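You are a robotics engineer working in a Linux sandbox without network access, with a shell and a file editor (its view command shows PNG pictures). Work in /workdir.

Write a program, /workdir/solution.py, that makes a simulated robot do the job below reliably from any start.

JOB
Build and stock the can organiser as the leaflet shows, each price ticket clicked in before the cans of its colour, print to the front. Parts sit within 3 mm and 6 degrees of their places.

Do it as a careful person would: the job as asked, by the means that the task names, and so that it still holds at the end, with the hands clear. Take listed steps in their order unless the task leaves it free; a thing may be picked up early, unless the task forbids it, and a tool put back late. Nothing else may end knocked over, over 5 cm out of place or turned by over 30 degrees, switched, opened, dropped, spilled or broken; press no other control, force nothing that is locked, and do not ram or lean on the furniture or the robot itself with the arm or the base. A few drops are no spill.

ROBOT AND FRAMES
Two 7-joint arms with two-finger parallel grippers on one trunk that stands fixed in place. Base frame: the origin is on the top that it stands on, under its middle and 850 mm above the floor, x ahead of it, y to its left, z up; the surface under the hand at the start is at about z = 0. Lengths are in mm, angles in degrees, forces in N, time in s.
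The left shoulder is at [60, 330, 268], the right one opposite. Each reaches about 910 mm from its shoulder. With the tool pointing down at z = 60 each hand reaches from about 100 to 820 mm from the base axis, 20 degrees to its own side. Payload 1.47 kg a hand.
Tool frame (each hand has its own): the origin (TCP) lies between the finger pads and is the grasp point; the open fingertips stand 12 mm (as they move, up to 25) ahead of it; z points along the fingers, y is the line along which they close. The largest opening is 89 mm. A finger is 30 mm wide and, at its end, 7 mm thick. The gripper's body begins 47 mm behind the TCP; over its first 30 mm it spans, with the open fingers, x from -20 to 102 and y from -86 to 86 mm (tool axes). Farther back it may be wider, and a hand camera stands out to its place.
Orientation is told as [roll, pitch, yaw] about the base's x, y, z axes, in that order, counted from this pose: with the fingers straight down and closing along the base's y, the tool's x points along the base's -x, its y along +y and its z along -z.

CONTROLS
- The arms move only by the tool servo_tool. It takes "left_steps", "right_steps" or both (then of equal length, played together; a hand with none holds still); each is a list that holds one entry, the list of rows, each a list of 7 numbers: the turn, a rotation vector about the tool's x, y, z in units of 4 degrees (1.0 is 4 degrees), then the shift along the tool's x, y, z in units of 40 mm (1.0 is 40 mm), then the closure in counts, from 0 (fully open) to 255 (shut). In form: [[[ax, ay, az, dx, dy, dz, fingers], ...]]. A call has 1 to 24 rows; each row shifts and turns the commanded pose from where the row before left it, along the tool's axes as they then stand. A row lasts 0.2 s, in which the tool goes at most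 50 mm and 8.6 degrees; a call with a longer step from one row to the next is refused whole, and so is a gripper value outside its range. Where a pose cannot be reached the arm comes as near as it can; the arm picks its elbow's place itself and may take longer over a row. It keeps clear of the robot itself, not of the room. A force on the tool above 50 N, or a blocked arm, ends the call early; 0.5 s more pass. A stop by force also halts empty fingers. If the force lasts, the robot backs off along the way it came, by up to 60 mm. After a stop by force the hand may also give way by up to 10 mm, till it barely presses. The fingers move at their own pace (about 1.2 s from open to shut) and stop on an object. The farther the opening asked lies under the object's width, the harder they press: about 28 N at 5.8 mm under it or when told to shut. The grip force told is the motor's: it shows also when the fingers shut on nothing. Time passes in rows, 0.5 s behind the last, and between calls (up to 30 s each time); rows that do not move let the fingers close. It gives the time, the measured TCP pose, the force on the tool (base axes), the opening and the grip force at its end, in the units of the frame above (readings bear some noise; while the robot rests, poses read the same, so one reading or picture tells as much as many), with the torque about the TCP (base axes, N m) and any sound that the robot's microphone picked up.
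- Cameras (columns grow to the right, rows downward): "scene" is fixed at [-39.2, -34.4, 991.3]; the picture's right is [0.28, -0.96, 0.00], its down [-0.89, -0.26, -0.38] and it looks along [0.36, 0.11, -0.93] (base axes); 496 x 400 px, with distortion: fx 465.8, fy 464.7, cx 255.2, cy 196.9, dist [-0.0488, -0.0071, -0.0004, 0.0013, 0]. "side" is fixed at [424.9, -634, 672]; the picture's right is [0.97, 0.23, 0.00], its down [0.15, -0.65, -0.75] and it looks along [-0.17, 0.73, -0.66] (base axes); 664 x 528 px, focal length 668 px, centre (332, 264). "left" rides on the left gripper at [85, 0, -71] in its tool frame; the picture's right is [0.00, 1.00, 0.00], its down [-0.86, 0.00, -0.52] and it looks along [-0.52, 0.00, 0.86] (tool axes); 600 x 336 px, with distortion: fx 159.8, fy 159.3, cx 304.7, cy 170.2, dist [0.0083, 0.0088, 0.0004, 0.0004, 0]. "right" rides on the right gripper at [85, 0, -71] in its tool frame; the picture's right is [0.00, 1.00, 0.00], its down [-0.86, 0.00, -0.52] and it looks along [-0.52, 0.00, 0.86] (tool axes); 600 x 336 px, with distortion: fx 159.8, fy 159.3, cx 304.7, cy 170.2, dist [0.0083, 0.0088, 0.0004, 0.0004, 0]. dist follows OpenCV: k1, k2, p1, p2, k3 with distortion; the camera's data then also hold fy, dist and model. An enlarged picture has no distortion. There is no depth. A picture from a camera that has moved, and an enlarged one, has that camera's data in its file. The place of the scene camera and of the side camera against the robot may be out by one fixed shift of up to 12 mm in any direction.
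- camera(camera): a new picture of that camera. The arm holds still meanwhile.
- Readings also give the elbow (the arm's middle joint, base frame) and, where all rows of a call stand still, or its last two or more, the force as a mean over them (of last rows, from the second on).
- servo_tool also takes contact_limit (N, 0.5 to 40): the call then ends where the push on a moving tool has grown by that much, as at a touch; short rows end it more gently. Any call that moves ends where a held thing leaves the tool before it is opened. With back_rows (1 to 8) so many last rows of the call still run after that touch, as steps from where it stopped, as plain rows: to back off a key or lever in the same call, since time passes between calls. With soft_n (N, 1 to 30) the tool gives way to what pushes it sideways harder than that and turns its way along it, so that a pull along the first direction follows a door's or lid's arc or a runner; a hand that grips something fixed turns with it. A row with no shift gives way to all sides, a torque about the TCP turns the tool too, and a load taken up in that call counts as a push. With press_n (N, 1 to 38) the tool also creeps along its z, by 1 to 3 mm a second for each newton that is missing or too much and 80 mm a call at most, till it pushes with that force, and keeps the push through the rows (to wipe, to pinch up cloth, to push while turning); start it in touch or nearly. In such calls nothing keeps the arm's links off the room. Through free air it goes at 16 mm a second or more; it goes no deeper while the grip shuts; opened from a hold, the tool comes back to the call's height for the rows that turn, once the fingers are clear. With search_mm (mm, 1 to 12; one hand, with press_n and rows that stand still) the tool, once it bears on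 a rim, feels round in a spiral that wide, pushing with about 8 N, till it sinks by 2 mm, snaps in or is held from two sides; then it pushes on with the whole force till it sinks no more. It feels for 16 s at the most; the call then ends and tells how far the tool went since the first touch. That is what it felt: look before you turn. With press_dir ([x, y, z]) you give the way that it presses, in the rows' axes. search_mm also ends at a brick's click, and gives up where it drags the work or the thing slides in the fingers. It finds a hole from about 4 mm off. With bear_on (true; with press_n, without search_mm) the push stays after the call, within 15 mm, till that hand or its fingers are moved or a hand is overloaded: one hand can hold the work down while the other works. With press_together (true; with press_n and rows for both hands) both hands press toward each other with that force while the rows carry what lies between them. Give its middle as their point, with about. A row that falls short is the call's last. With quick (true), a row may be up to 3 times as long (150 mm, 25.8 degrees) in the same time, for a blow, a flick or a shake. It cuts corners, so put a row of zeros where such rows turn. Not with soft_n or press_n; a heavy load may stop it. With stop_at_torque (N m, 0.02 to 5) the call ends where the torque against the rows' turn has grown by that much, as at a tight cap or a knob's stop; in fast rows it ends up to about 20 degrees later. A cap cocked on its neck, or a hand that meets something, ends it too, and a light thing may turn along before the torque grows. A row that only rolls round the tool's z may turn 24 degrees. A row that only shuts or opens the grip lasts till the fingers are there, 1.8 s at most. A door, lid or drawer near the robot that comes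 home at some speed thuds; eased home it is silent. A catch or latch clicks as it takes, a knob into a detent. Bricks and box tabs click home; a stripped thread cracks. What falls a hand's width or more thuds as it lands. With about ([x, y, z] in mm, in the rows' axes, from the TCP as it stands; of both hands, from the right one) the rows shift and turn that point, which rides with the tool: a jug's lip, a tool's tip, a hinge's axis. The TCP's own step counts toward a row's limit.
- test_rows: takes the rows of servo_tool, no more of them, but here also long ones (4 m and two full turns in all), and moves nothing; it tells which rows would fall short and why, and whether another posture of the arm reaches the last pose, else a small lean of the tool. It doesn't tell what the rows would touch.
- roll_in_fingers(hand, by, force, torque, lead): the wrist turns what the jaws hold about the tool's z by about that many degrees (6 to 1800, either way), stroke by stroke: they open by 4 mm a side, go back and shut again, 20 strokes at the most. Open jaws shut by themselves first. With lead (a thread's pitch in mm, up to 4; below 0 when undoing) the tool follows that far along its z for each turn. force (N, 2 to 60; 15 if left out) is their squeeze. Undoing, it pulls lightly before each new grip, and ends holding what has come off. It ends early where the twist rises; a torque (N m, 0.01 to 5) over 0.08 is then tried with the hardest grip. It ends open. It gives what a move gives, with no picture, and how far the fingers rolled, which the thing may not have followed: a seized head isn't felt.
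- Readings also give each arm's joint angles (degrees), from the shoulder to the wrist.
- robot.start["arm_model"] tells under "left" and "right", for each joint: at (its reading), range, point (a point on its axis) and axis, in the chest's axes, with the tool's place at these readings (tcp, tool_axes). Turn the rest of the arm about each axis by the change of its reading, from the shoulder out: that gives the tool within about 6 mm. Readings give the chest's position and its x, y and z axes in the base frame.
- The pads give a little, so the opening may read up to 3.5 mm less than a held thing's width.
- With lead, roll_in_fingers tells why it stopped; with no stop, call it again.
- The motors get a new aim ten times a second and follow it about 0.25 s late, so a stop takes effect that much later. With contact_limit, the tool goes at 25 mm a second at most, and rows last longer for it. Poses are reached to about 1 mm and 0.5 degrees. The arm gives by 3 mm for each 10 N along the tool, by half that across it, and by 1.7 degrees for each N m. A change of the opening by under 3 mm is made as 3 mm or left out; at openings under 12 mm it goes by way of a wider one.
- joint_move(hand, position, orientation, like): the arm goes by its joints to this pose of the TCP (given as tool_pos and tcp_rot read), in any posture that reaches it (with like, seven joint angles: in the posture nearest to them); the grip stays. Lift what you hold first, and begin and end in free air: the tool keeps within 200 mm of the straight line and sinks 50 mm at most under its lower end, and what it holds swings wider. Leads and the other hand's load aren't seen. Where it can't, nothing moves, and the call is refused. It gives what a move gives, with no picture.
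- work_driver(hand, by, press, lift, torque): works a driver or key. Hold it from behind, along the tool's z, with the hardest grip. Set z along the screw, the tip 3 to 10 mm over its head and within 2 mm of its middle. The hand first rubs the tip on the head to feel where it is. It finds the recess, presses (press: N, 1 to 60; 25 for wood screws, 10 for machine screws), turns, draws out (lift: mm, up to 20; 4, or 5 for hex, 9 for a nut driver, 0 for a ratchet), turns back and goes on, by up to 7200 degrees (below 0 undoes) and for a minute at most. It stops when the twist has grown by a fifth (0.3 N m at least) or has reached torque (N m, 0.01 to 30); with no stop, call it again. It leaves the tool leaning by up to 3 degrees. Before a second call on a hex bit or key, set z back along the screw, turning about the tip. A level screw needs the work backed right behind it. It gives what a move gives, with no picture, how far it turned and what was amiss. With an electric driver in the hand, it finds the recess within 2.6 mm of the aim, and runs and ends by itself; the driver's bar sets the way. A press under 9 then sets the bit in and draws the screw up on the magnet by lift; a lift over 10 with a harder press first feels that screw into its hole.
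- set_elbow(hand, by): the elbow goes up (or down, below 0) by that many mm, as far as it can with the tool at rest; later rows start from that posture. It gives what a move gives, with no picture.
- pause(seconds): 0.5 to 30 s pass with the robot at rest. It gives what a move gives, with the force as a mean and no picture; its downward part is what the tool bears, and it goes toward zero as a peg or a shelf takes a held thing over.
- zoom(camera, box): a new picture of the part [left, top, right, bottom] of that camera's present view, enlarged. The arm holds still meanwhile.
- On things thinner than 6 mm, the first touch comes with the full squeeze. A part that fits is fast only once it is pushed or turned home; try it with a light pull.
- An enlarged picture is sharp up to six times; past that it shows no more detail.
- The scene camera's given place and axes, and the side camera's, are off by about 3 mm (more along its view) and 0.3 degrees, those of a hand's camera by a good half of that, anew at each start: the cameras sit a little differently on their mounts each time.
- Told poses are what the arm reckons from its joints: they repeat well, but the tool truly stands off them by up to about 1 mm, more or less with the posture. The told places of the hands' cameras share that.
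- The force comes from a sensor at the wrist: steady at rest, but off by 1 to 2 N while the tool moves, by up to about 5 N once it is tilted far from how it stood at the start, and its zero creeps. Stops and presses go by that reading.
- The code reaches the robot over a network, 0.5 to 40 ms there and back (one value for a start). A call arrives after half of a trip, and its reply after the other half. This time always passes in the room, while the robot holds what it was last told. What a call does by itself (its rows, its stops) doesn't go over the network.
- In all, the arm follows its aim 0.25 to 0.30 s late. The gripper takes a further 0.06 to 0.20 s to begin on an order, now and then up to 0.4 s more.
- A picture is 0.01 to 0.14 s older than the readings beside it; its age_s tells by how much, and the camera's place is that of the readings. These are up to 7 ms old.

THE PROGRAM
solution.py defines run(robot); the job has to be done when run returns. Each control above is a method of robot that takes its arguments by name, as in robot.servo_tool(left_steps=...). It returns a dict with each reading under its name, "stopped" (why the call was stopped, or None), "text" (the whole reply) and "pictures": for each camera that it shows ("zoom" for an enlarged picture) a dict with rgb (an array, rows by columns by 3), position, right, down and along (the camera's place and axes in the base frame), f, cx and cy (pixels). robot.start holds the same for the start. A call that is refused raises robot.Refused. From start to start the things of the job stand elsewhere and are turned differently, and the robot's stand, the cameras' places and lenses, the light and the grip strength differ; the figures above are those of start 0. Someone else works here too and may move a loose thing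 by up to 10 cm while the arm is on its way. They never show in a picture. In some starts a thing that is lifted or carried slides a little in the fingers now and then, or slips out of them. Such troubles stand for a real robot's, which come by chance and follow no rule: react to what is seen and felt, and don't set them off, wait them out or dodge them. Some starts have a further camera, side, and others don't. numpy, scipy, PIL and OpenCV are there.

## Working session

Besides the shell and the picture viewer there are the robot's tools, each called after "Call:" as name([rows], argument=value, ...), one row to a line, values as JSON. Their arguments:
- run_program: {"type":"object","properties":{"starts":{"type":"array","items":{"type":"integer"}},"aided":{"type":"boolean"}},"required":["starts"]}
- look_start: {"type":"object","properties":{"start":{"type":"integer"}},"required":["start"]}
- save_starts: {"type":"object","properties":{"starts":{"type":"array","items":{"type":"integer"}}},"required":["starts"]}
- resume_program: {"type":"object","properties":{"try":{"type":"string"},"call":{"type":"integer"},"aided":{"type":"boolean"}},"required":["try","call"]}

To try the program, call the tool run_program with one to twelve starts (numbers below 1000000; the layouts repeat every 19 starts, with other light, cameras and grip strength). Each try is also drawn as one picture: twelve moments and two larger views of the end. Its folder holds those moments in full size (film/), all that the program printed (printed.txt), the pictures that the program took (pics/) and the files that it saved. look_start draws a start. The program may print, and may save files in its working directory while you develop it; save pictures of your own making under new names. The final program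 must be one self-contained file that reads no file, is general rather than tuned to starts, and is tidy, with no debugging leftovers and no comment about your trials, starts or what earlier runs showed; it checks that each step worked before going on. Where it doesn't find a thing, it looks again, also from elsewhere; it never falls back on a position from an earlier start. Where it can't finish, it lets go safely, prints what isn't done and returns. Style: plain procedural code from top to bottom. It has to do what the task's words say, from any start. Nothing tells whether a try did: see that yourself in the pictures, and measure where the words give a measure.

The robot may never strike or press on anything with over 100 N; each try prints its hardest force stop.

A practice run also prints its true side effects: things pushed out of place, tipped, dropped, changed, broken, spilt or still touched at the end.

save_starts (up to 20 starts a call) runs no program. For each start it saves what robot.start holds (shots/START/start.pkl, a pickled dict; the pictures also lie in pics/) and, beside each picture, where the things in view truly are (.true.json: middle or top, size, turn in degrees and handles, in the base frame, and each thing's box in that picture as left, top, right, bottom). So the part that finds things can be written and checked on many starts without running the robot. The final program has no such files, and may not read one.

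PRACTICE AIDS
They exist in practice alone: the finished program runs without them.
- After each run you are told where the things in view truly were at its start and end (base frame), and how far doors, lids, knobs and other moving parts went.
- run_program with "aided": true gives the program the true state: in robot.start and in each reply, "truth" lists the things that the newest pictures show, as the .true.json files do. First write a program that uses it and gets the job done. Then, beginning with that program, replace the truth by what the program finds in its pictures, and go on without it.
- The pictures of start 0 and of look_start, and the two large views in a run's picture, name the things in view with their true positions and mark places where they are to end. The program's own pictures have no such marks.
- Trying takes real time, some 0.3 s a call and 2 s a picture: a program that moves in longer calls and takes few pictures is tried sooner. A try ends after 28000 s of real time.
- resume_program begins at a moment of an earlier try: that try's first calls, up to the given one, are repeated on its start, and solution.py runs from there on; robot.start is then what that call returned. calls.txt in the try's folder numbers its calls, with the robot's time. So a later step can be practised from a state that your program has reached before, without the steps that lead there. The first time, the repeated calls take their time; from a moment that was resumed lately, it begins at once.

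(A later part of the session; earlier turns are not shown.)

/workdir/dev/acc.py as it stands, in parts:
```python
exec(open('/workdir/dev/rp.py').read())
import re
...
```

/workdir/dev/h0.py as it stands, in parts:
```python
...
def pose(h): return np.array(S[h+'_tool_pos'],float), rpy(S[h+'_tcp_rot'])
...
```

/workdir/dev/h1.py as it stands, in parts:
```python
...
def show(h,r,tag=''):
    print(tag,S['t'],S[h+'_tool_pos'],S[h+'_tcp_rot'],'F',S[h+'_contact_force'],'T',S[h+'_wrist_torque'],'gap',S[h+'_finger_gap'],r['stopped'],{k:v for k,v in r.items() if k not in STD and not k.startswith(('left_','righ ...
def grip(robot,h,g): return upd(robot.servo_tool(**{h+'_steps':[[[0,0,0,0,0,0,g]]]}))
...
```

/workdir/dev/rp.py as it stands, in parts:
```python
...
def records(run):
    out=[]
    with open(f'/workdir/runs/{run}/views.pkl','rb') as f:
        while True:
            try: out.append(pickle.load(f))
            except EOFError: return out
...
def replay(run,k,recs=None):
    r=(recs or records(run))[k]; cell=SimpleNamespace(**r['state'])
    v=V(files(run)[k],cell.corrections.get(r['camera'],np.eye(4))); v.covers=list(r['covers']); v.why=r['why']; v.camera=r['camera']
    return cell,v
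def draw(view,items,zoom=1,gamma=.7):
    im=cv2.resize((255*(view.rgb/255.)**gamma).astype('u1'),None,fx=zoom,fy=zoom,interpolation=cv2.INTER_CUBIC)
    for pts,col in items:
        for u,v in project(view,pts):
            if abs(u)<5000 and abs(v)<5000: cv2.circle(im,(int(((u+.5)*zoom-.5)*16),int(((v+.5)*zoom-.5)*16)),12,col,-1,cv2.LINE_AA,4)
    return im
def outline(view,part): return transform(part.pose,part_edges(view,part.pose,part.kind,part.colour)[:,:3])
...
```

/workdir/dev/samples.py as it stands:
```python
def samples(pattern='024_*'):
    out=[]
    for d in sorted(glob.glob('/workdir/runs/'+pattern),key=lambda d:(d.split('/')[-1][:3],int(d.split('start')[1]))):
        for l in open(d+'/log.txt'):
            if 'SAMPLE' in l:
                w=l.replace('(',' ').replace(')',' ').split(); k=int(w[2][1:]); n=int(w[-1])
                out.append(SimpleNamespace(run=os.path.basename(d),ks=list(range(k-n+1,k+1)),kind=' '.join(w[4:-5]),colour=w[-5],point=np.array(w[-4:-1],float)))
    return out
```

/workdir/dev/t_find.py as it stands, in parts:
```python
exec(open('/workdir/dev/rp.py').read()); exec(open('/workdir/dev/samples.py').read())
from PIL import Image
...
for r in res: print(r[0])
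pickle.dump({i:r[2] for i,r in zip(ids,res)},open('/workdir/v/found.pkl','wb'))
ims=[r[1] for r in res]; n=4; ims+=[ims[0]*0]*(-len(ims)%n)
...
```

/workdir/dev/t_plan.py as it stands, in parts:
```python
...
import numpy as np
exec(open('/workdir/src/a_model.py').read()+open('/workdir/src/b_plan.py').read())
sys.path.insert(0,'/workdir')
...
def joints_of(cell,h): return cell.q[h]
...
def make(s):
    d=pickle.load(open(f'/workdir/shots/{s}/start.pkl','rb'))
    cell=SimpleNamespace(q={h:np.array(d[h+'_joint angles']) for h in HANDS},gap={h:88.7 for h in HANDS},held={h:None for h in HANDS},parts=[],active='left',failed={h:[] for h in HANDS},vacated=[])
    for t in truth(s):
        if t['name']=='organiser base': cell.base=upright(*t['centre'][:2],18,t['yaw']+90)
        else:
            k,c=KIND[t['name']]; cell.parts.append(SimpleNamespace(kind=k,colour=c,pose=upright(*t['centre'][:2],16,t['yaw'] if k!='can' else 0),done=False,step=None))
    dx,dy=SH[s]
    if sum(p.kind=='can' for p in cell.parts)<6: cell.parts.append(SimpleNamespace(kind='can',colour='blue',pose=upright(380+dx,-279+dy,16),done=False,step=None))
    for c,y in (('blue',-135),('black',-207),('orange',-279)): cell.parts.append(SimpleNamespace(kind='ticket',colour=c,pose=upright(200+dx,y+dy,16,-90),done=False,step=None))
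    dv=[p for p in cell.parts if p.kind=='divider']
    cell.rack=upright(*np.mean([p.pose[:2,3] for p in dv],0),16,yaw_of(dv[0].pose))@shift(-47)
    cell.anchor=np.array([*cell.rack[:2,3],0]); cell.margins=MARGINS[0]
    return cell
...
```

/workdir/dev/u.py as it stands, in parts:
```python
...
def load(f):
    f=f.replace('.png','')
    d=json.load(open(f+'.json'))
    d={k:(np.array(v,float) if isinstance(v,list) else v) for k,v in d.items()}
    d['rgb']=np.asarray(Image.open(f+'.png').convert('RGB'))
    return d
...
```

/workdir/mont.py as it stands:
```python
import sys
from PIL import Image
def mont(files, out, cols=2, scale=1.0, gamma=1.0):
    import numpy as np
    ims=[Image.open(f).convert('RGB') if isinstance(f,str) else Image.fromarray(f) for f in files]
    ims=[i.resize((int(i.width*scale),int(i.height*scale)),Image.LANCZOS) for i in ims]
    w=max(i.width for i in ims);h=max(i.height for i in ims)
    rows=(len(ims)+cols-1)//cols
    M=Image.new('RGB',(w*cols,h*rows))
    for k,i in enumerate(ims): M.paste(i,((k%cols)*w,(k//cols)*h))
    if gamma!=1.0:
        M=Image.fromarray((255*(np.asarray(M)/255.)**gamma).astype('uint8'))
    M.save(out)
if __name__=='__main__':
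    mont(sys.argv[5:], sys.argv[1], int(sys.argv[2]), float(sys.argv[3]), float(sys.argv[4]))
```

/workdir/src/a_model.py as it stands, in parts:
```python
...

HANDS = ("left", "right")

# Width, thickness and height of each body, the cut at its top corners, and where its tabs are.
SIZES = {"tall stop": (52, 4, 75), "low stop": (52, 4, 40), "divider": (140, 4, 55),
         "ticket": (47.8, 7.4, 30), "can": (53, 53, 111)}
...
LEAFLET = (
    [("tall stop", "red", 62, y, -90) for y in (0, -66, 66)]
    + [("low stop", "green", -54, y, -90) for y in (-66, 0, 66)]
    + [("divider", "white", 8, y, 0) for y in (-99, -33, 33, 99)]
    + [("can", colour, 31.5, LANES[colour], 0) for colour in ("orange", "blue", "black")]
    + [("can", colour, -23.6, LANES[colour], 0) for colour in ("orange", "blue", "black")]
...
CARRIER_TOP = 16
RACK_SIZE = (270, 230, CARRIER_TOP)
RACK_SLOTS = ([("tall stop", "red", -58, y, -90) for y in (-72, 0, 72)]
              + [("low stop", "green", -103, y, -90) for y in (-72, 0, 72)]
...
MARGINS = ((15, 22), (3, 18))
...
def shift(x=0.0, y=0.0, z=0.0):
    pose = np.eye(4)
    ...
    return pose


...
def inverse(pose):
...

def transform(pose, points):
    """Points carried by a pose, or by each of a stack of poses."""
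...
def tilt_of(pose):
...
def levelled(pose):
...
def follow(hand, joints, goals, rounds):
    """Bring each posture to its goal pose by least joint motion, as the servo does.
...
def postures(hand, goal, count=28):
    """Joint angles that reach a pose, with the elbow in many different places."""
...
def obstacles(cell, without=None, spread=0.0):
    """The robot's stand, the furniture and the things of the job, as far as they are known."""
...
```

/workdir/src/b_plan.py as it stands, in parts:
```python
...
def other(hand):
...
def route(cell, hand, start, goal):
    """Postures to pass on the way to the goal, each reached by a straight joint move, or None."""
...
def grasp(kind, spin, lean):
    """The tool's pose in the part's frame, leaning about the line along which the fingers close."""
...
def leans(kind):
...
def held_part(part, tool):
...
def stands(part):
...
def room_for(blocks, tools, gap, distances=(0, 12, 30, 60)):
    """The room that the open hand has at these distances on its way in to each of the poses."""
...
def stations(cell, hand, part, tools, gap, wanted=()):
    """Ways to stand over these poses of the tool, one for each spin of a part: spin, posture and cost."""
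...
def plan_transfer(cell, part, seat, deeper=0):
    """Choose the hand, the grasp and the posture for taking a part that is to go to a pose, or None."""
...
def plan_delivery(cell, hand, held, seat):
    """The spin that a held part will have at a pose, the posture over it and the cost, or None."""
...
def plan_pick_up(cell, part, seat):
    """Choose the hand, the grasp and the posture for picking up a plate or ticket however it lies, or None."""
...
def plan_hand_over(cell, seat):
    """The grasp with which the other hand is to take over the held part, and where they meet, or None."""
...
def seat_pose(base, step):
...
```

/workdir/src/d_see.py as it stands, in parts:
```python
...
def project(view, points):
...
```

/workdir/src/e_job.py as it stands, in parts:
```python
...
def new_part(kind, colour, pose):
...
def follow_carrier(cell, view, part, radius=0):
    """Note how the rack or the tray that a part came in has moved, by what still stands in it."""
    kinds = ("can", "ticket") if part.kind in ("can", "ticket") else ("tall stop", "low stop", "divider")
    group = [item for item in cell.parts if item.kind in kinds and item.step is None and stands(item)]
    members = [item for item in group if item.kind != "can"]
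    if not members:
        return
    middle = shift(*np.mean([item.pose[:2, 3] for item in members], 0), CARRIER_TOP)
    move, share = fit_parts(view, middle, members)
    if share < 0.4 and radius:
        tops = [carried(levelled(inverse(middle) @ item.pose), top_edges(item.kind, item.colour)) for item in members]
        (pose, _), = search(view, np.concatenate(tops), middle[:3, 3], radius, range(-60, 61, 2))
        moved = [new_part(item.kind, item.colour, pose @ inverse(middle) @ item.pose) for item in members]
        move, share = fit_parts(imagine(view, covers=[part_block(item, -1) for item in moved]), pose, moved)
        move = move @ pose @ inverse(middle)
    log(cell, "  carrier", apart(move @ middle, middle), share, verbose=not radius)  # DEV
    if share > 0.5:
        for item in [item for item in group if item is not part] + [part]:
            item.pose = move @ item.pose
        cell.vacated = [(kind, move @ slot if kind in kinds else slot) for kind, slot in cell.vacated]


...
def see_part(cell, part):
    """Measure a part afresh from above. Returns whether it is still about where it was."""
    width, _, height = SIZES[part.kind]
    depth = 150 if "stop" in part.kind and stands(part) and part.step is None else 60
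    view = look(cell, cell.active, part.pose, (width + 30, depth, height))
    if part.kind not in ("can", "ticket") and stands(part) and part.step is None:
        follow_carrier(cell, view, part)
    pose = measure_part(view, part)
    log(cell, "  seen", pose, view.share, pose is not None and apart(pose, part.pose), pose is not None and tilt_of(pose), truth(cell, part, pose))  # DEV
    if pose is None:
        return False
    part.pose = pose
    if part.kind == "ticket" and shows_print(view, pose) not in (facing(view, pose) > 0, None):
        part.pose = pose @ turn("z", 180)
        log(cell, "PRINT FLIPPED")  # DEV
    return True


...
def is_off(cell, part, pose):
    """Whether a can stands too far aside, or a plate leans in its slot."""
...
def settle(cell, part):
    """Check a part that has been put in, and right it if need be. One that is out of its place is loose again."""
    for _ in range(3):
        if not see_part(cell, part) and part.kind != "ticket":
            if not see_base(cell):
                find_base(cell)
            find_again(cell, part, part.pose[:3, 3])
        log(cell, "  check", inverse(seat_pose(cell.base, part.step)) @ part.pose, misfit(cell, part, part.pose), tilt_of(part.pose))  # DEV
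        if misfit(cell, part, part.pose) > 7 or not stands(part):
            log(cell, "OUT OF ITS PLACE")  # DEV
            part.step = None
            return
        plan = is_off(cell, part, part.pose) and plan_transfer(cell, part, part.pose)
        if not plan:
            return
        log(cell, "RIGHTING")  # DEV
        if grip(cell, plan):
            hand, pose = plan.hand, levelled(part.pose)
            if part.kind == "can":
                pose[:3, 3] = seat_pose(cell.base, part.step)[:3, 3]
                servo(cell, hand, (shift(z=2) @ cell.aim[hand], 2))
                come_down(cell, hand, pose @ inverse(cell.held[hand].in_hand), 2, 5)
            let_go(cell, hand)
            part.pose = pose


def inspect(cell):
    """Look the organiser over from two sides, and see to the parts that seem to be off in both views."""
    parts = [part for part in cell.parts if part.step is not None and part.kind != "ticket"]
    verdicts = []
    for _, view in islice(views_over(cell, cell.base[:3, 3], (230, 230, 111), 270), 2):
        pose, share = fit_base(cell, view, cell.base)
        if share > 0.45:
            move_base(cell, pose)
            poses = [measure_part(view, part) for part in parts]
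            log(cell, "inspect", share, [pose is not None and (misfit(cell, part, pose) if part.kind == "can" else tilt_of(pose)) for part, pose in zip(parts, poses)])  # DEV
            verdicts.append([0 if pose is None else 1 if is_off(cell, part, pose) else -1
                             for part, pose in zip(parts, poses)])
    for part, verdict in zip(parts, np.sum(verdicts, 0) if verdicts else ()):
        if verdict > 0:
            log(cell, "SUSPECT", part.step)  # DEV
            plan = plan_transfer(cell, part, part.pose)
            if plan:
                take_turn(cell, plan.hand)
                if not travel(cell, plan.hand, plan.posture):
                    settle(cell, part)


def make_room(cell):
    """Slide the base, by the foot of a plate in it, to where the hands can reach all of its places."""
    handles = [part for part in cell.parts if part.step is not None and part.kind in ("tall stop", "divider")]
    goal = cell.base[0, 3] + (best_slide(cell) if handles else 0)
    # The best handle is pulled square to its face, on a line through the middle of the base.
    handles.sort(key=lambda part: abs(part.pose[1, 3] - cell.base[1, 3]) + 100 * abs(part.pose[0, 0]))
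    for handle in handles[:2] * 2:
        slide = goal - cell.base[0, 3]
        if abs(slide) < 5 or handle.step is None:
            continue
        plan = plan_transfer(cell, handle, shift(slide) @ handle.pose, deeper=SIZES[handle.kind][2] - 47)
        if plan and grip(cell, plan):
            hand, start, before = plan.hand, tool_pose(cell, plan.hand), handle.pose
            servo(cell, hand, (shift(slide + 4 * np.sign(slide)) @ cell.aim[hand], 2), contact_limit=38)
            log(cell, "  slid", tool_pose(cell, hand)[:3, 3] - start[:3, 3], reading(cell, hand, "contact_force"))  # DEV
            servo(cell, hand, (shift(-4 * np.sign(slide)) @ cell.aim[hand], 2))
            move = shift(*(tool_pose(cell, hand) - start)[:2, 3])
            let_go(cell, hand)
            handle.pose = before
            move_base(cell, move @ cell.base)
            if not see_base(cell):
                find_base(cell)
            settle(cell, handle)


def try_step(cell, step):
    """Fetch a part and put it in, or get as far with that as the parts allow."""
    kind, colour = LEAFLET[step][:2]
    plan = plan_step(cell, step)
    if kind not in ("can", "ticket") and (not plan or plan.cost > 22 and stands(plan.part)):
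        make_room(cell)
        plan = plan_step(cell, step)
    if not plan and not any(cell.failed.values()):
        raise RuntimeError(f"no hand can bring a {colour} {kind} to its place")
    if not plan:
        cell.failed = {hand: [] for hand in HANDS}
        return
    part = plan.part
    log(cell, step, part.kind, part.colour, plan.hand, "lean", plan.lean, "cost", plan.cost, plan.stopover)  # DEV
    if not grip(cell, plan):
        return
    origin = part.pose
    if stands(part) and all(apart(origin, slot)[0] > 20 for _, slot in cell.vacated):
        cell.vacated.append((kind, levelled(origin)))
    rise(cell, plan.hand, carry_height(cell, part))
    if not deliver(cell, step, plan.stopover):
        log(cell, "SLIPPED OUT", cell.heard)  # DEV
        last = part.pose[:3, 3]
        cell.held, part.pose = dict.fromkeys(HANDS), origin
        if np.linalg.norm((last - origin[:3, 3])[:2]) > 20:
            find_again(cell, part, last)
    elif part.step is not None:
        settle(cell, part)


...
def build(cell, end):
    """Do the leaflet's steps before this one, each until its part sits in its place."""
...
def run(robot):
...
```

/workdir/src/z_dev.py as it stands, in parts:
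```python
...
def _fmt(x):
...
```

View /workdir/runs/025_start58/film.png

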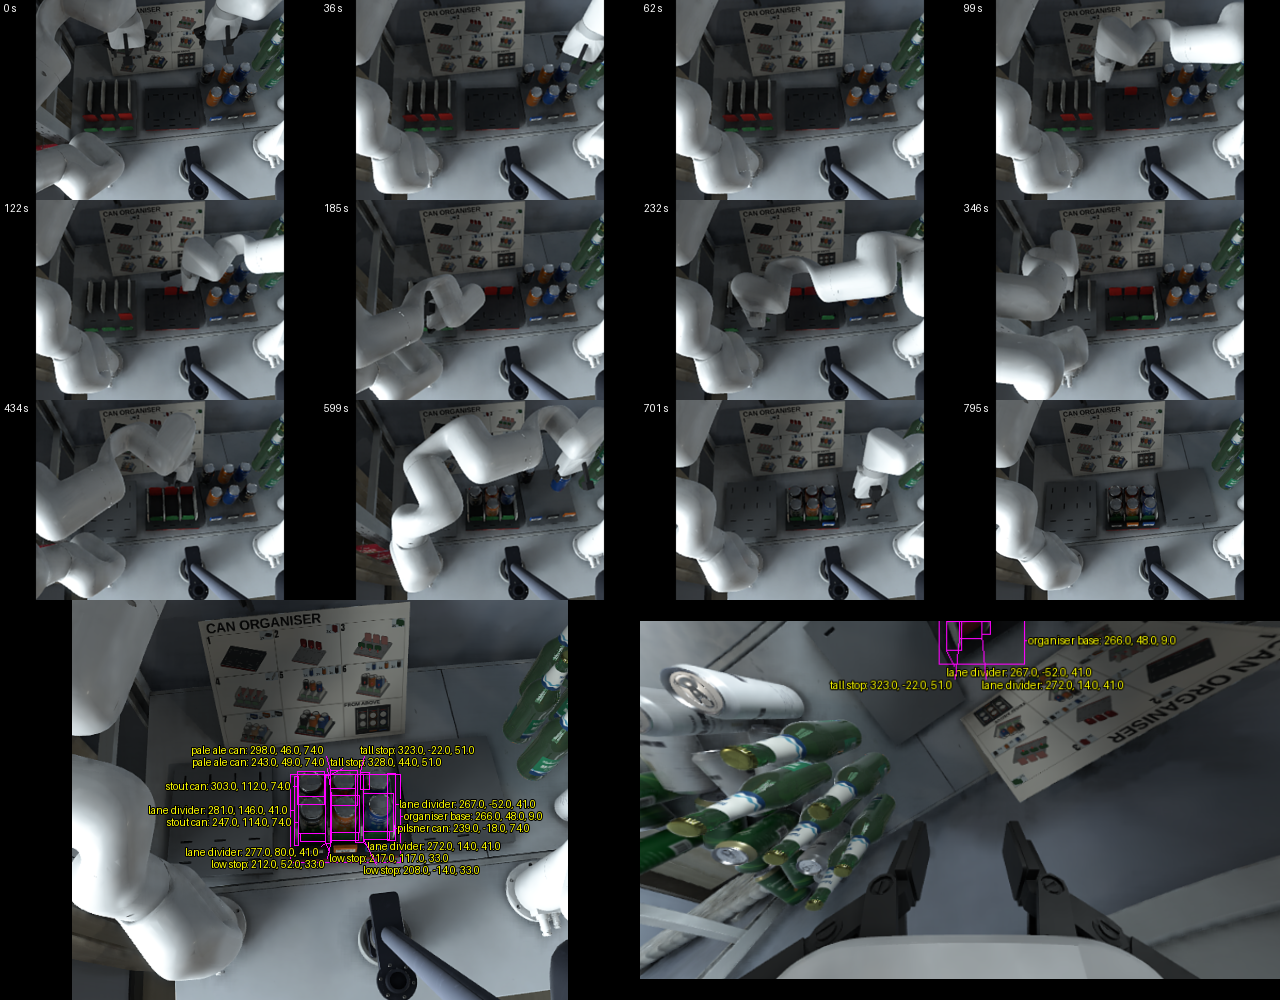

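```bash
cd /workdir && grep -h -E "inspect|SUSPECT|RIGHTING|check" runs/025_start58/log.txt | cut -c1-230; echo; sed -n '/#26[0-9] /,/#345 /p' runs/025_start60/log.txt | cut -c1-200; grep -E "inspect" runs/025_start60/log.txt; ls v pics | head -80
```

```text
  95 #81 v23   check <-0.5 -0.1 0.0|0.2> 0.48 0.11
 138 #107 v27   check <-0.4 0.3 0.0|-0.1> 1.3 1.4
 165 #127 v31   check <-0.6 0.4 0.0|0.4> 0.63 0.50
 207 #153 v35   check <0.2 -0.0 0.0|179.8> 0.18 0.17
 244 #178 v39   check <0.1 0.4 0.0|0.1> 0.54 0.42
 302 #207 v43   check <1.3 0.1 0.0|-0.3> 1.4 0.58
 339 #234 v47   check <0.3 0.0 0.0|-179.8> 0.31 0.04
 370 #257 v51   check <0.0 -0.4 0.0|-180.0> 0.33 0.06
 397 #278 v55   check <0.1 -0.2 0.0|-179.8> 0.19 0.09
 423 #297 v59   check <0.1 0.0 0.0|0.2> 0.19 0.29
 427 #300 v60 inspect 0.89 (0.16 0.08 0.04 0.24 0.07 2.8 0.15 0.25 0.22 0.42)
 435 #303 v61 inspect 0.88 (2.5 0.01 0.38 0.01 0.03 1.6 0.18 0.14 0.00 0.50)
 474 #327 v65   check <0.7 0.4 0.0|-0.1> 0.81 0.00
 507 #349 v69   check <0.5 -0.8 0.0|-0.1> 0.89 0.00
 551 #376 v73   check <0.3 -0.1 0.0|-1.2> 0.32 0.00
 583 #397 v77   check <0.0 0.0 0.0|-1.1> 0.00 0.00
 615 #418 v81   check <0.9 -0.7 0.0|-0.1> 1.1 0.00
 653 #442 v85   check <-0.0 -1.2 0.0|-1.1> 1.2 0.00
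 679 #462 v89   check <-0.4 0.0 0.0|-0.0> 0.35 0.19
 744 #501 v95   check <0.1 -0.1 0.0|0.0> 0.29 0.53
 772 #522 v99   check <-0.3 -0.2 0.0|0.3> 0.45 0.45
 776 #525 v100 inspect 0.66 (2.4 3.5 0.51 5.1 5.7 4.0 1.4 0.31 0.06 0.02 1.3 0.10 0.45 1.3 1.9 0.14)
 786 #528 v101 inspect 0.73 (3.8 0.03 0.53 4.5 False False 0.62 0.55 0.14 0.26 2.0 0.89 3.7 0.73 2.2 0.71)
 786 #528 v101 SUSPECT 4
 786 #528 v101 SUSPECT 3
 786 #528 v101 SUSPECT 5
 786 #528 v101 SUSPECT 15

 318 #260 v58   load true d(0.10 -0.60 0.40) yaw 0 tilt 0
 322 #262 v58   down 0.10 0 (-1.1 0.50 1.1) ()
 322 #262 v58 ~  let go (-1.1 0.50 1.1)
 326 #266 v59   seen <289.2 352.5 18.0|1.8> 1.0 (0.47 0.14) 0.00 true d(-0.20 0.50 0.50) yaw 0 tilt 0
 326 #266 v59   check <0.5 0.1 0.0|-0.1> 0.47 0.00
 326 #266 v59    slide 0 inf
 326 #266 v59    slide 25 28.7
 326 #266 v59    slide -25 inf
 326 #266 v59    slide 45 22.3
 326 #266 v59    slide -45 inf
 333 #270 v60   seen <346.4 254.7 18.0|-88.0> 0.96 (0.85 0.08) 0.06 true d(0.50 0.30 0.50) yaw 0 tilt 0
 336 #272 v60 ~  reached 0.40 (-0.40 0.10 -0.10)
 338 #273 v60 ~  grip 4.0 (-0.30 0.40 -0.20)
 344 #275 v60   slid (42.2 -0.20 -0.30) (-18.1 -0.10 11.3)
 346 #277 v60 ~  let go (-10.1 -1.1 3.8)
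 350 #281 v61 ~  base <324.0 252.7 18.0|1.6> moved (1.5 0.31) 0.67
 351 #283 v62   seen <384.9 253.2 18.0|-88.5> 0.97 (1.7 1.1) 1.2 true d(1.5 1.8 0.50) yaw 0 tilt 0
 351 #283 v62   check <1.3 -1.1 0.0|-0.1> 1.3 1.2
 355 #287 v63   seen <388.8 189.1 17.9|-88.4> 1.0 (1.5 5.7) 5.1 true d(0.30 0.90 0.70) yaw 0 tilt 5
 359 #289 v63 ~  reached 0.31 (-0.20 0.10 -0.10)
 360 #290 v63 ~  grip 4.0 (-2.4 0.00 -0.10)
 362 #291 v63   slid (1.5 -0.20 0.00) (-16.0 0.80 8.4)
 363 #293 v63 ~  let go (-10.6 1.1 5.6)
 367 #297 v64 ~  base <324.1 252.9 18.0|1.6> moved (0.97 0.03) 0.70
 368 #299 v65   seen <389.4 188.5 17.8|-88.6> 0.86 (1.0 0.45) 4.7 true d(-0.00 1.5 0.80) yaw 0 tilt 5
 368 #299 v65   check <0.3 1.5 -0.2|-0.3> 4.6 4.7
 372 #303 v66   seen <386.6 254.6 18.0|-88.4> 1.0 (2.0 1.2) 0.02 true d(0.50 0.40 0.50) yaw 0 tilt 0
 376 #305 v66 ~  reached 0.39 (-0.20 0.20 -0.30)
 377 #306 v66 ~  grip 4.0 (-1.3 0.30 -0.20)
 379 #307 v66   slid (1.7 0.00 0.10) (-16.0 0.50 9.3)
 381 #309 v66 ~  let go (-8.6 0.70 2.4)
 385 #313 v67 ~  base <324.1 252.7 18.0|1.6> moved (1.2 0.02) 0.68
 386 #315 v68   seen <385.3 254.2 18.0|-88.5> 0.96 (1.2 0.89) 0.85 true d(1.2 0.80 0.50) yaw 0 tilt 0
 386 #315 v68   check <0.2 -0.7 0.0|-0.1> 0.27 0.85
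 389 #318 v69 inspect 0.84 (5.1 5.3 0.13 0.45 0.96 1.0 0.40 0.70 0.42 0.11)
 395 #321 v70 inspect 0.86 (6.2 5.6 0.28 0.75 0.85 0.09 0.10 0.45 0.46 0.13)
 395 #321 v70 SUSPECT 2
 399 #324 v71   seen <385.0 319.8 17.9|-88.4> 0.81 (1.3 5.1) 5.3 true d(0.00 1.1 0.70) yaw 0 tilt 5
 399 #324 v71   check <1.1 0.7 -0.1|-0.0> 4.3 5.3
 399 #324 v71 RIGHTING
 402 #328 v72   seen <384.8 319.9 18.0|-88.3> 0.81 (0.21 0.22) 5.5 true d(0.10 1.0 0.70) yaw 0 tilt 5
 406 #330 v72 ~  reached 0.64 (-0.20 0.20 -0.20)
 408 #331 v72 ~  grip 4.0 (-0.70 0.20 -0.20)
 408 #331 v72 ~  let go (-0.70 0.20 -0.20)
 411 #335 v73   seen <384.7 320.2 18.0|-88.3> 0.94 (0.31 0.05) 0.05 true d(0.20 0.80 0.50) yaw 0 tilt 0
 411 #335 v73   check <0.7 0.5 -0.0|0.1> 0.83 0.05
 411 #335 v73 SUSPECT 1
 411 #335 v73 10 can orange left lean 0 cost 2.0 None
 418 #340 v74   seen <379.8 -7.1 16.0|-1.0> 0.56 (0.81 4.0) 0.00 true d(0.20 0.10 0.50) yaw 1 tilt 0
 423 #342 v74 ~  reached -0.20 (-0.20 0.20 -0.30)
 425 #343 v74 ~  grip 52.4 (0.00 0.30 -0.20)
 431 #348 v75 ~  base <324.0 252.6 18.0|1.6> moved (0.56 0.01) 0.86
 432 #350 v76   load true d(0.30 0.10 0.60) yaw 1 tilt 0
 441 #353 v76   down 0.10 (-0.20 0.30 -2.5) ()
 441 #353 v76 ~  let go (-0.20 0.30 -2.5)
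 445 #357 v77   seen <356.2 252.7 18.0|2.0> 0.54 (1.1 0.39) 0.00 true d(0.80 0.30 0.50) yaw 1 tilt 0
 445 #357 v77   check <0.7 -0.8 0.0|0.4> 1.1 0.00
 445 #357 v77 11 can blue left lean -15 cost 6.0 None
 452 #362 v78   seen <379.5 -78.8 16.0|24.0> 0.51 (0.57 0.00) 0.00 
 457 #364 v78 ~  reached 0.34 (-0.60 0.20 -0.60)
 459 #365 v78 ~  grip 52.7 (-0.80 0.30 -0.40)
 465 #370 v79 ~  base <323.8 252.8 18.0|1.6> moved (0.26 0.02) 0.80
 466 #372 v80   load 
 474 #375 v80   down 0.40 (-0.50 0.30 -2.7) ()
 474 #375 v80 ~  let go (-0.50 0.30 -2.7)
 477 #379 v81   seen <356.7 185.8 18.0|1.0> 0.51 (1.9 0.59) 0.00 true d(35.3 4.2 -22.5) yaw -89 tilt 5
 477 #379 v81   check <-0.5 -1.9 0.0|-0.6> 1.9 0.00
 477 #379 v81 RIGHTING
 482 #383 v82   seen <356.7 186.1 18.0|2.0> 0.49 (0.30 1.0) 0.00 true d(35.3 3.9 -22.5) yaw -90 tilt 5
 486 #385 v82 ~  reached 0.00 (-0.30 0.20 -0.40)
 488 #386 v82 ~  grip 52.7 (-0.30 -0.10 -0.20)
 490 #389 v82 ~  let go (-0.90 0.00 0.00)
 495 #393 v83   seen <357.1 187.3 18.0|2.0> 0.51 (0.40 0.00) 0.00 true d(34.9 2.7 -22.5) yaw -90 tilt 5
 495 #393 v83   check <-0.0 -0.4 0.0|0.4> 0.40 0.00
 495 #393 v83 12 can black left lean 0 cost 7.0 None
 501 #398 v84   seen <279.8 -78.8 16.0|0.0> 0.53 (0.30 2.0) 0.00 true d(0.20 -0.20 0.50) yaw 0 tilt 0
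 506 #400 v84 ~  reached 0.50 (0.00 0.30 -0.50)
 508 #401 v84 ~  grip 52.4 (-0.20 0.30 -0.30)
 516 #406 v85 ~  base <324.0 252.7 18.0|1.6> moved (0.20 0.03) 0.71
 517 #408 v86   load true d(-0.00 -0.20 0.70) yaw 0 tilt 0
 525 #411 v86   down -0.30 (-0.20 0.30 -2.9) ()
 525 #411 v86 ~  let go (-0.20 0.30 -2.9)
 528 #415 v87   seen <353.7 318.8 18.0|1.0> 0.54 (0.81 0.62) 0.00 true d(0.30 1.2 0.50) yaw 0 tilt 0
 528 #415 v87   check <0.1 -0.8 0.0|-0.6> 0.81 0.00
 528 #415 v87 13 can orange left lean 0 cost 4.5 None
 535 #420 v88   seen <279.6 64.3 16.0|25.0> 0.54 (0.80 0.00) 0.00 true d(0.40 0.70 0.50) yaw 0 tilt 0
 540 #422 v88 ~  reached 0.50 (-0.50 0.10 -0.50)
 542 #423 v88 ~  grip 52.7 (-0.50 0.20 -0.70)
 546 #427 v89 ~  base <323.9 252.8 18.0|1.5> moved (0.14 0.07) 0.65
 548 #429 v90   load true d(1.0 -0.00 0.40) yaw 0 tilt 0
 555 #432 v90   down -0.10 (-0.30 0.10 -2.6) ()
 555 #432 v90 ~  let go (-0.30 0.10 -2.6)
 560 #436 v91   seen <300.7 252.2 18.0|0.0> 0.47 (0.40 1.5) 0.00 true d(0.30 -0.20 0.50) yaw 2 tilt 0
 560 #436 v91   check <0.4 -0.0 0.0|-1.5> 0.40 0.00
 560 #436 v91 14 can blue left lean 0 cost 12.9 None
 566 #441 v92   seen <279.0 -6.9 16.0|50.0> 0.50 (0.73 1.00) 0.00 true d(1.0 -0.10 0.50) yaw 0 tilt 0
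 570 #443 v92 ~  reached 0.00 (-0.30 0.00 -0.60)
 572 #444 v92 ~  grip 52.4 (-0.10 0.00 -0.30)
 578 #449 v93 ~  base <323.9 253.1 18.0|1.5> moved (0.24 0.00) 0.79
 579 #451 v94   load true d(0.00 0.00 -0.50) yaw 0 tilt 0
 587 #454 v94   down 0.50 (-0.30 0.00 -2.7) ()
 587 #454 v94 ~  let go (-0.30 0.00 -2.7)
 592 #458 v95   seen <302.7 186.6 18.0|-178.0> 0.50 (0.63 0.46) 0.00 true d(-0.70 -0.60 0.50) yaw 0 tilt 0
 592 #458 v95   check <0.6 0.2 0.0|-179.5> 0.63 0.00
 592 #458 v95 15 can black left lean 0 cost 12.5 None
 596 #462 v96   seen <379.7 65.3 16.0|-23.0> 0.50 (0.90 2.0) 0.00 true d(0.30 -0.30 0.50) yaw -2 tilt 0
 600 #464 v96 ~  reached -0.20 (-0.30 0.00 -0.50)
 602 #465 v96 ~  grip 52.7 (-0.10 0.20 -0.40)
 608 #470 v97 ~  base <323.9 253.2 18.0|1.7> moved (0.16 0.12) 0.85
 609 #472 v98   load true d(0.10 -0.20 0.40) yaw -1 tilt 0
 616 #475 v98   down -0.10 (-0.30 0.20 -2.4) ()
 616 #475 v98 ~  let go (-0.30 0.20 -2.4)
 620 #479 v99   seen <299.4 318.8 18.0|0.0> 0.56 (1.0 1.7) 0.00 true d(-0.40 -0.80 0.50) yaw 0 tilt 0
 620 #479 v99   check <1.0 0.3 0.0|-1.7> 1.0 0.00
 620 #479 v99 16 ticket blue left lean 0 cost 10.4 None
 630 #484 v100   seen <199.7 65.7 16.0|-90.0> 1.0 (0.92 0.38) 0.16 
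 634 #486 v100 ~  reached -0.00 (-0.20 0.20 -0.40)
 636 #487 v100 ~  grip 48.1 (-0.30 0.40 0.00)
 640 #491 v101 ~  base <324.3 253.8 18.0|1.6> moved (0.74 0.03) 0.82
 641 #493 v102   load 
 645 #495 v102   down 0.10 0 (0.20 -0.90 -3.3) (snap)
 645 #495 v102 ~  let go (0.20 -0.90 -3.3)
 650 #499 v103   seen <246.0 185.7 18.0|-88.2> 1.0 (0.18 0.14) 0.03 true d(27.0 0.30 5.0) yaw 0 tilt 0
 650 #499 v103   check <-0.1 -0.2 0.0|0.1> 0.19 0.03
 650 #499 v103 17 ticket orange left lean 7 cost 19.9 None
 656 #504 v104   seen <199.6 -78.3 16.0|-90.0> 1.0 (1.0 0.22) 0.22 
 662 #506 v104 ~  reached -0.13 (-0.40 0.20 -0.70)
 663 #507 v104 ~  grip 48.1 (-0.30 0.20 -0.50)
 669 #512 v105 ~  base <324.3 253.8 18.0|1.6> moved (0.08 0.06) 0.75
 670 #514 v106   load 
 675 #516 v106   down 0.10 0 (0.80 -1.9 -3.2) (snap)
 675 #516 v106 ~  let go (0.80 -1.9 -3.2)
 679 #520 v107   seen <244.2 251.7 18.0|-88.0> 1.0 (0.18 0.60) 0.39 true d(26.7 0.30 5.0) yaw 0 tilt 0
 679 #520 v107   check <-0.1 -0.1 0.0|0.5> 0.12 0.39
 679 #520 v107 18 ticket black left lean 7 cost 21.5 None
 685 #525 v108   seen <199.7 -6.2 16.0|-90.0> 0.88 (2.4 0.27) 0.24 
 689 #527 v108 ~  reached 0.27 (-0.40 0.20 -0.40)
 691 #528 v108 ~  grip 48.1 (-0.30 0.20 -0.20)
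 697 #533 v109 ~  base <324.2 253.6 18.0|1.6> moved (0.19 0.04) 0.79
 698 #535 v110   load 
 702 #537 v110   down 0.40 0 (-1.3 -0.40 -2.5) (snap)
 702 #537 v110 ~  let go (-1.3 -0.40 -2.5)
 706 #541 v111   seen <242.3 317.7 18.0|-88.5> 0.62 (0.42 0.17) 0.07 true d(26.7 -0.70 5.0) yaw 0 tilt 0
 706 #541 v111   check <-0.4 -0.1 0.0|-0.2> 0.41 0.07
 710 #544 v112 inspect 0.73 (False 0.36 4.4 0.07 0.49 0.60 2.3 0.24 0.49 0.11 0.42 0.50 False 0.73 0.89 0.50)
 719 #547 v113 inspect 0.66 (3.7 3.7 0.42 False False False 4.4 0.28 0.34 6.0 0.14 0.51 2.8 0.92 0.51 0.98)
 719 #547 v113 SUSPECT 2
 719 #547 v113 SUSPECT 12
 727 #549 v113 end 1509.0
 389 #318 v69 inspect 0.84 (5.1 5.3 0.13 0.45 0.96 1.0 0.40 0.70 0.42 0.11)
 395 #321 v70 inspect 0.86 (6.2 5.6 0.28 0.75 0.85 0.09 0.10 0.45 0.46 0.13)
 710 #544 v112 inspect 0.73 (False 0.36 4.4 0.07 0.49 0.60 2.3 0.24 0.49 0.11 0.42 0.50 False 0.73 0.89 0.50)
 719 #547 v113 inspect 0.66 (3.7 3.7 0.42 False False False 4.4 0.28 0.34 6.0 0.14 0.51 2.8 0.92 0.51 0.98)
pics:

v:
a.png
b.png
found.pkl
lids.pkl
plan_a.txt
plan_b.txt
```

```bash
cd /workdir && python3 dev/acc.py 025 v | head -2 | tr '|' '\n'; cat > dev/t_dbg.py <<'E'
exec(open('/workdir/dev/rp.py').read())
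cell,v=replay('025_start60',73)
part=[p for p in cell.parts if p.step==1][0]
print(part.pose,cell.failed,cell.margins)
for lean in leans(part.kind):
    g=np.array([grasp(part.kind,s,lean) for s in (0,180)])
    for seat in (part.pose,levelled(part.pose)):
        print(lean,room_for(obstacles(cell,part),seat@g,16),room_for(obstacles(cell,part),seat@g,22),[len(stations(cell,h,part,seat@g,16)) for h in HANDS],[len(stations(cell,h,part,seat@g,22)) for h in HANDS])
E
python3 dev/t_dbg.py
```

```text
start58 10r@-58 true(0.4 0.3) chk(0.7 0.4) base(-0.5 -0.7) 
 12l@67 true(0.7 0.5) chk(0.3 -0.1) base(-0.4 0.6) 
 13l@29 true(0.4 -0.5) chk(0.0 0.0) base(-0.1 0.4) 
 14l@-36 true(1.1 -1.6) chk(0.9 -0.7) base(0.1 -0.2) 
 15r@29 true(-0.2 -1.4) chk(-0.0 -1.2) base(-0.3 -0.8)
start60 10l@-115 true(1.0 -0.2) chk(0.7 -0.8) base(-0.5 -0.6) 
 12l@-118 true(-0.0 -0.1) chk(0.1 -0.8) base(-0.5 -0.5) 
 13l@-149 true(0.1 -0.5) chk(0.4 -0.0) base(-0.6 -0.3) 
 14l@-29 true(-0.9 -0.5) chk(0.6 0.2) base(-0.8 -0.1) 
 15l@-31 true(0.0 0.5) chk(1.0 0.3) base(-0.6 0.0)
[[  0.02   1.     0.08 389.4 ]
 [ -1.     0.02   0.   188.67]
 [  0.    -0.08   1.    17.84]
 [  0.     0.     0.     1.  ]] {'left': [], 'right': []} (15, 22)
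0 [-0.31 -0.31] [-2.88 -2.88] [0, 0] [0, 0]
0 [10.13 10.13] [7.55 7.55] [56, 56] [56, 56]
15 [-0.48  0.18] [-3.05 -2.39] [0, 0] [0, 0]
15 [ 9.79 10.46] [7.21 7.88] [56, 26] [56, 26]
-15 [ 0.18 -3.24] [-2.39 -3.24] [0, 0] [0, 0]
-15 [10.46 -2.93] [ 7.88 -2.93] [28, 0] [28, 0]
30 [-0.34  0.95] [-2.91 -1.62] [0, 0] [0, 0]
30 [ 7.23 10.77] [6.9  8.19] [55, 25] [55, 25]
-30 [  0.95 -23.1 ] [ -1.62 -23.1 ] [0, 0] [0, 0]
-30 [  1.09 -30.79] [  1.09 -30.79] [0, 0] [0, 0]
45 [-12.3    0.45] [-12.3   -2.12] [0, 0] [0, 0]
45 [-17.61   7.69] [-17.61   8.46] [28, 0] [28, 0]
-45 [-12.59 -25.85] [-12.59 -25.85] [0, 0] [0, 0]
-45 [-17.52 -30.88] [-17.52 -30.88] [0, 0] [0, 0]
```

```bash
cd /workdir && python3 - <<'E'
s=open('src/e_job.py').read()
s=s.replace("plan = is_off(cell, part, part.pose) and plan_transfer(cell, part, part.pose)","plan = is_off(cell, part, part.pose) and plan_transfer(cell, part, levelled(part.pose))")
s=s.replace("            plan = plan_transfer(cell, part, part.pose)\n","            plan = plan_transfer(cell, part, levelled(part.pose))\n")
s=s.replace('''def inspect(cell):
    """Look the organiser over from two sides, and see to the parts that seem to be off in both views."""
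    parts = [part for part in cell.parts if part.step is not None and part.kind != "ticket"]
''','''def inspect(cell, kinds):
    """Look the organiser over from two sides, and see to the parts of these kinds that seem to be off."""
    parts = [part for part in cell.parts if part.step is not None and part.kind in kinds]
''')
s=s.replace("if abs(slide) < 5 or handle.step is None:","if abs(slide) < 8 or handle.step is None:")
s=s.replace("plan_transfer(cell, handle, shift(slide) @ handle.pose, deeper","plan_transfer(cell, handle, shift(slide) @ levelled(handle.pose), deeper")
s=s.replace("shift(slide + 4 * np.sign(slide))","shift(slide + 8 * np.sign(slide))").replace("shift(-4 * np.sign(slide))","shift(-7 * np.sign(slide))")
s=s.replace('''        inspect(cell)
        build(cell, len(LEAFLET))
        inspect(cell)
''','''        inspect(cell, PLATES)
        build(cell, len(LEAFLET))
        inspect(cell, ("can",))
''')
s=s.replace('''kinds = ("can", "ticket") if part.kind in ("can", "ticket") else ("tall stop", "low stop", "divider")''','''kinds = PLATES if part.kind in PLATES else ("can", "ticket")''')
s=s.replace('''if part.kind not in ("can", "ticket") and stands(part) and part.step is None:''','''if part.kind in PLATES and stands(part) and part.step is None:''')
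s=s.replace('''if kind not in ("can", "ticket") and (not plan''','''if kind in PLATES and (not plan''')
open('src/e_job.py','w').write(s)
s=open('src/a_model.py').read()
s=s.replace('''HANDS = ("left", "right")
''','''HANDS = ("left", "right")
PLATES = ("tall stop", "low stop", "divider")
''')
s=s.replace("RACK_SIZE = (270, 230, CARRIER_TOP)\n","")
open('src/a_model.py','w').write(s)
E
grep -n RACK_SIZE src/*.py
cat > dev/t_pick.py <<'E'
exec(open('/workdir/dev/rp.py').read()); exec(open('/workdir/dev/samples.py').read())
from multiprocessing import Pool
import io,contextlib
S=samples('024_*'); F=pickle.load(open('/workdir/v/found.pkl','rb'))
def setq(cell,h,q): cell.readings[h+'_joint angles']=np.array(q)
def go(cell,h,q,tag):
    r=route(cell,h,joints_of(cell,h),q); setq(cell,h,q)
    if r is None: print('NOROUTE',tag,end=' ')
def one(i):
    s=S[i]; cell,_=replay(s.run,s.ks[-1]); cell.failed={h:[] for h in HANDS}; cell.vacated=getattr(cell,'vacated',[]); cell.held=dict.fromkeys(HANDS)
    part=new_part(s.kind,s.colour,F[i]); cell.parts.append(part); cell.margins=MARGINS[0]
    step=[k for k,L in enumerate(LEAFLET) if L[:2]==(s.kind,s.colour)]; step=step[i%len(step)]
    if os.environ.get('SLIDE',1) and s.run[-6:] in ('start4',): cell.base=shift(70)@cell.base
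    seat=seat_pose(cell.base,step); t0=time.time()
    with contextlib.redirect_stdout(io.StringIO()) as o:
        print(i,s.run[4:],s.kind,_fmt(part.pose),'tilt %d'%tilt_of(part.pose),end=' | ')
        for cell.margins in MARGINS:
            plan=(stands(part) and plan_transfer(cell,part,seat)) or plan_pick_up(cell,part,seat)
            if plan: break
        if not plan: print('NO PLAN %.0fs'%(time.time()-t0)); return o.getvalue()
        print(plan.hand,_fmt(plan.lean),'cost %.0f %.0fs'%(plan.cost,time.time()-t0),end=' | ')
        h=plan.hand; cell.active=h; setq(cell,other(h),cell.rest[other(h)]); go(cell,h,plan.posture,'pick')
        cell.held[h]=held_part(part,plan.grasp); cell.readings[h+'_finger_gap']=cell.held[h].width
        for n in range(4):
            h=cell.active; t0=time.time(); d=plan_delivery(cell,h,cell.held[h],seat)
            if d: go(cell,h,d.posture,'put'); print('deliver',h,'%.0f'%d.cost); break
            ho=plan_hand_over(cell,seat)
            if not ho: print('NO HANDOVER'); break
            print('ho %.0fs'%(time.time()-t0),end=' '); t=other(h)
            go(cell,h,ho.postures[h],'give'); setq(cell,h,follow(h,[ho.postures[h]],ho.pose@inverse(cell.held[h].in_hand),6)[0][0]); part.pose=ho.pose
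            go(cell,t,ho.postures[t],'take'); setq(cell,t,follow(t,[ho.postures[t]],ho.pose@ho.grasp,6)[0][0])
            cell.held={h:None,t:held_part(part,ho.grasp)}; cell.active=t; setq(cell,h,ho.postures[h]); go(cell,h,cell.rest[h],'rest')
    return o.getvalue()
ids=[int(a) for a in sys.argv[1:]] or range(len(S))
with Pool(2) as p:
    for r in p.imap(one,ids): print(re.sub(r'\s+',' ',r) if 0 else ' '.join(r.split()),flush=True)
E
OMP_NUM_THREADS=1 timeout 570 python3 dev/t_pick.py 2>&1 | cut -c1-330
```

```text
0 start0 tall stop <249.9 306.6 16.8|-90.2> tilt 5 | right 0 cost 7 1s | deliver right 2
1 start0 divider <355.8 335.0 16.2|-0.4> tilt 0 | left 0 cost 5 0s | deliver left 3
2 start0 divider <294.8 90.6 18.3|0.2> tilt 0 | left 0 cost 1 0s | deliver left 0
3 start4 tall stop <244.2 435.7 22.3|79.5> tilt 50 | left (fallen 59.2 0 4 8.5 5) cost 22 1s | deliver left 3
4 start4 divider <343.6 617.3 19.4|-178.4> tilt 107 | NO PLAN 0s
5 start4 ticket <203.1 -6.1 25.8|-91.1> tilt 1 | right 7 cost 7 1s | deliver right 4
6 start4 divider <261.5 214.1 20.2|1.9> tilt 89 | left (fallen 0.56 1 55 8.9 6) cost 23 0s | hand-over options (17.9 17.9 20.6 20.6 22.2) meeting inf None meeting inf None meeting inf None meeting inf None meeting 9.4 ((317.6 28.2 351.2)) ho 51s deliver right 12
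7 start7 tall stop <264.8 280.9 23.0|93.2> tilt 41 | NO PLAN 0s
8 start7 divider <356.7 448.6 14.7|2.4> tilt 0 | left 0 cost 4 0s | deliver left 2
9 start7 ticket <499.3 142.8 16.0|-90.2> tilt 0 | NO PLAN 6s
10 start7 divider <330.9 60.2 20.5|2.8> tilt 90 | left (fallen 0.15 1 55 9.1 6) cost 21 0s | hand-over options (10.6 10.6 13.5 13.5 14.2) meeting inf None meeting inf None meeting inf None meeting inf None meeting 9.4 ((317.6 -41.8 351.2)) ho 38s deliver right 3
11 start7 low stop <258.6 166.5 17.6|93.2> tilt 0 | left 0 cost 3 0s | deliver left 1
12 start11 tall stop <317.6 369.9 18.6|-97.0> tilt 90 | NO PLAN 0s
13 start11 divider <390.2 380.8 19.4|178.7> tilt 92 | NO PLAN 0s
14 start11 ticket <264.0 -228.2 20.9|75.9> tilt 88 | left (fallen 16.5 1 47.8 10.4 3) cost 27 0s | hand-over options (2.1 3.4 3.6 4.1 4.4) meeting 0.76 ((309.3 -61.0 373.9)) ho 10s deliver right 5
15 start11 divider <336.5 128.8 21.1|-3.7> tilt 90 | left (fallen 0.47 1 55 9.4 6) cost 21 0s | hand-over options (13.7 13.7 13.9 13.9 16.8) meeting inf None meeting inf None meeting 9.5 ((317.6 -41.8 351.2)) ho 25s deliver right 3
16 start14 tall stop <259.6 361.5 24.4|57.2> tilt 48 | NO PLAN 0s
17 start14 divider <355.5 385.4 16.1|0.1> tilt 0 | left 0 cost 5 0s | deliver left 1
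18 start14 ticket <167.8 -111.8 16.6|-96.2> tilt 116 | left (fallen 11.8 1 47.8 15.2 26) cost 20 0s | hand-over options (2.0 3.5 3.6 4.1 4.2) meeting 0.99 ((308.1 80.9 376.0)) ho 16s deliver right 5
19 start14 divider <343.0 134.7 18.4|-0.4> tilt 0 | left 0 cost 1 0s | deliver left 0
20 start15 tall stop <295.6 438.5 15.9|-88.6> tilt 5 | left 0 cost 2 0s | deliver left 1
21 start15 divider <399.7 625.6 18.4|179.8> tilt 106 | NO PLAN 0s
22 start15 ticket <250.0 6.1 15.2|-94.6> tilt 1 | left 0 cost 10 0s | deliver left 4
23 start15 divider <368.5 226.1 27.6|-1.0> tilt 0 | left 0 cost 2 0s | deliver left 1
```

```bash
cd /workdir && cat > dev/v_c.py <<'E'
exec(open('/workdir/dev/rp.py').read()); exec(open('/workdir/dev/samples.py').read())
from PIL import Image
S=samples('024_*'); F=pickle.load(open('/workdir/v/found.pkl','rb')); rows=[]
for i in map(int,sys.argv[1:]):
    s=S[i]; R=records(s.run); ims=[]
    for k in s.ks[:4:2]:
        cell,v=replay(s.run,k,R); part=new_part(s.kind,s.colour,F[i])
        im=draw(v,[(outline(v,part),(0,255,255))],1,.7); c=project(v,transform(part.pose if i!=9 else shift(*s.point),[(0,0,SIZES[s.kind][2]/2)]))[0]
        im=cv2.resize(cv2.getRectSubPix(im,(220,180),tuple(map(float,c))),(330,270)); cv2.putText(im,str(i),(2,14),0,.5,(255,255,0),1); ims.append(im)
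    rows.append(np.hstack(ims))
rows+=[rows[0]*0]*(len(rows)%2)
Image.fromarray(np.vstack([np.hstack(rows[j:j+2]) for j in range(0,len(rows),2)])).save('v/a.png')
E
python3 dev/v_c.py 4 7 12 13 16 21
```

```text
(no output)
```

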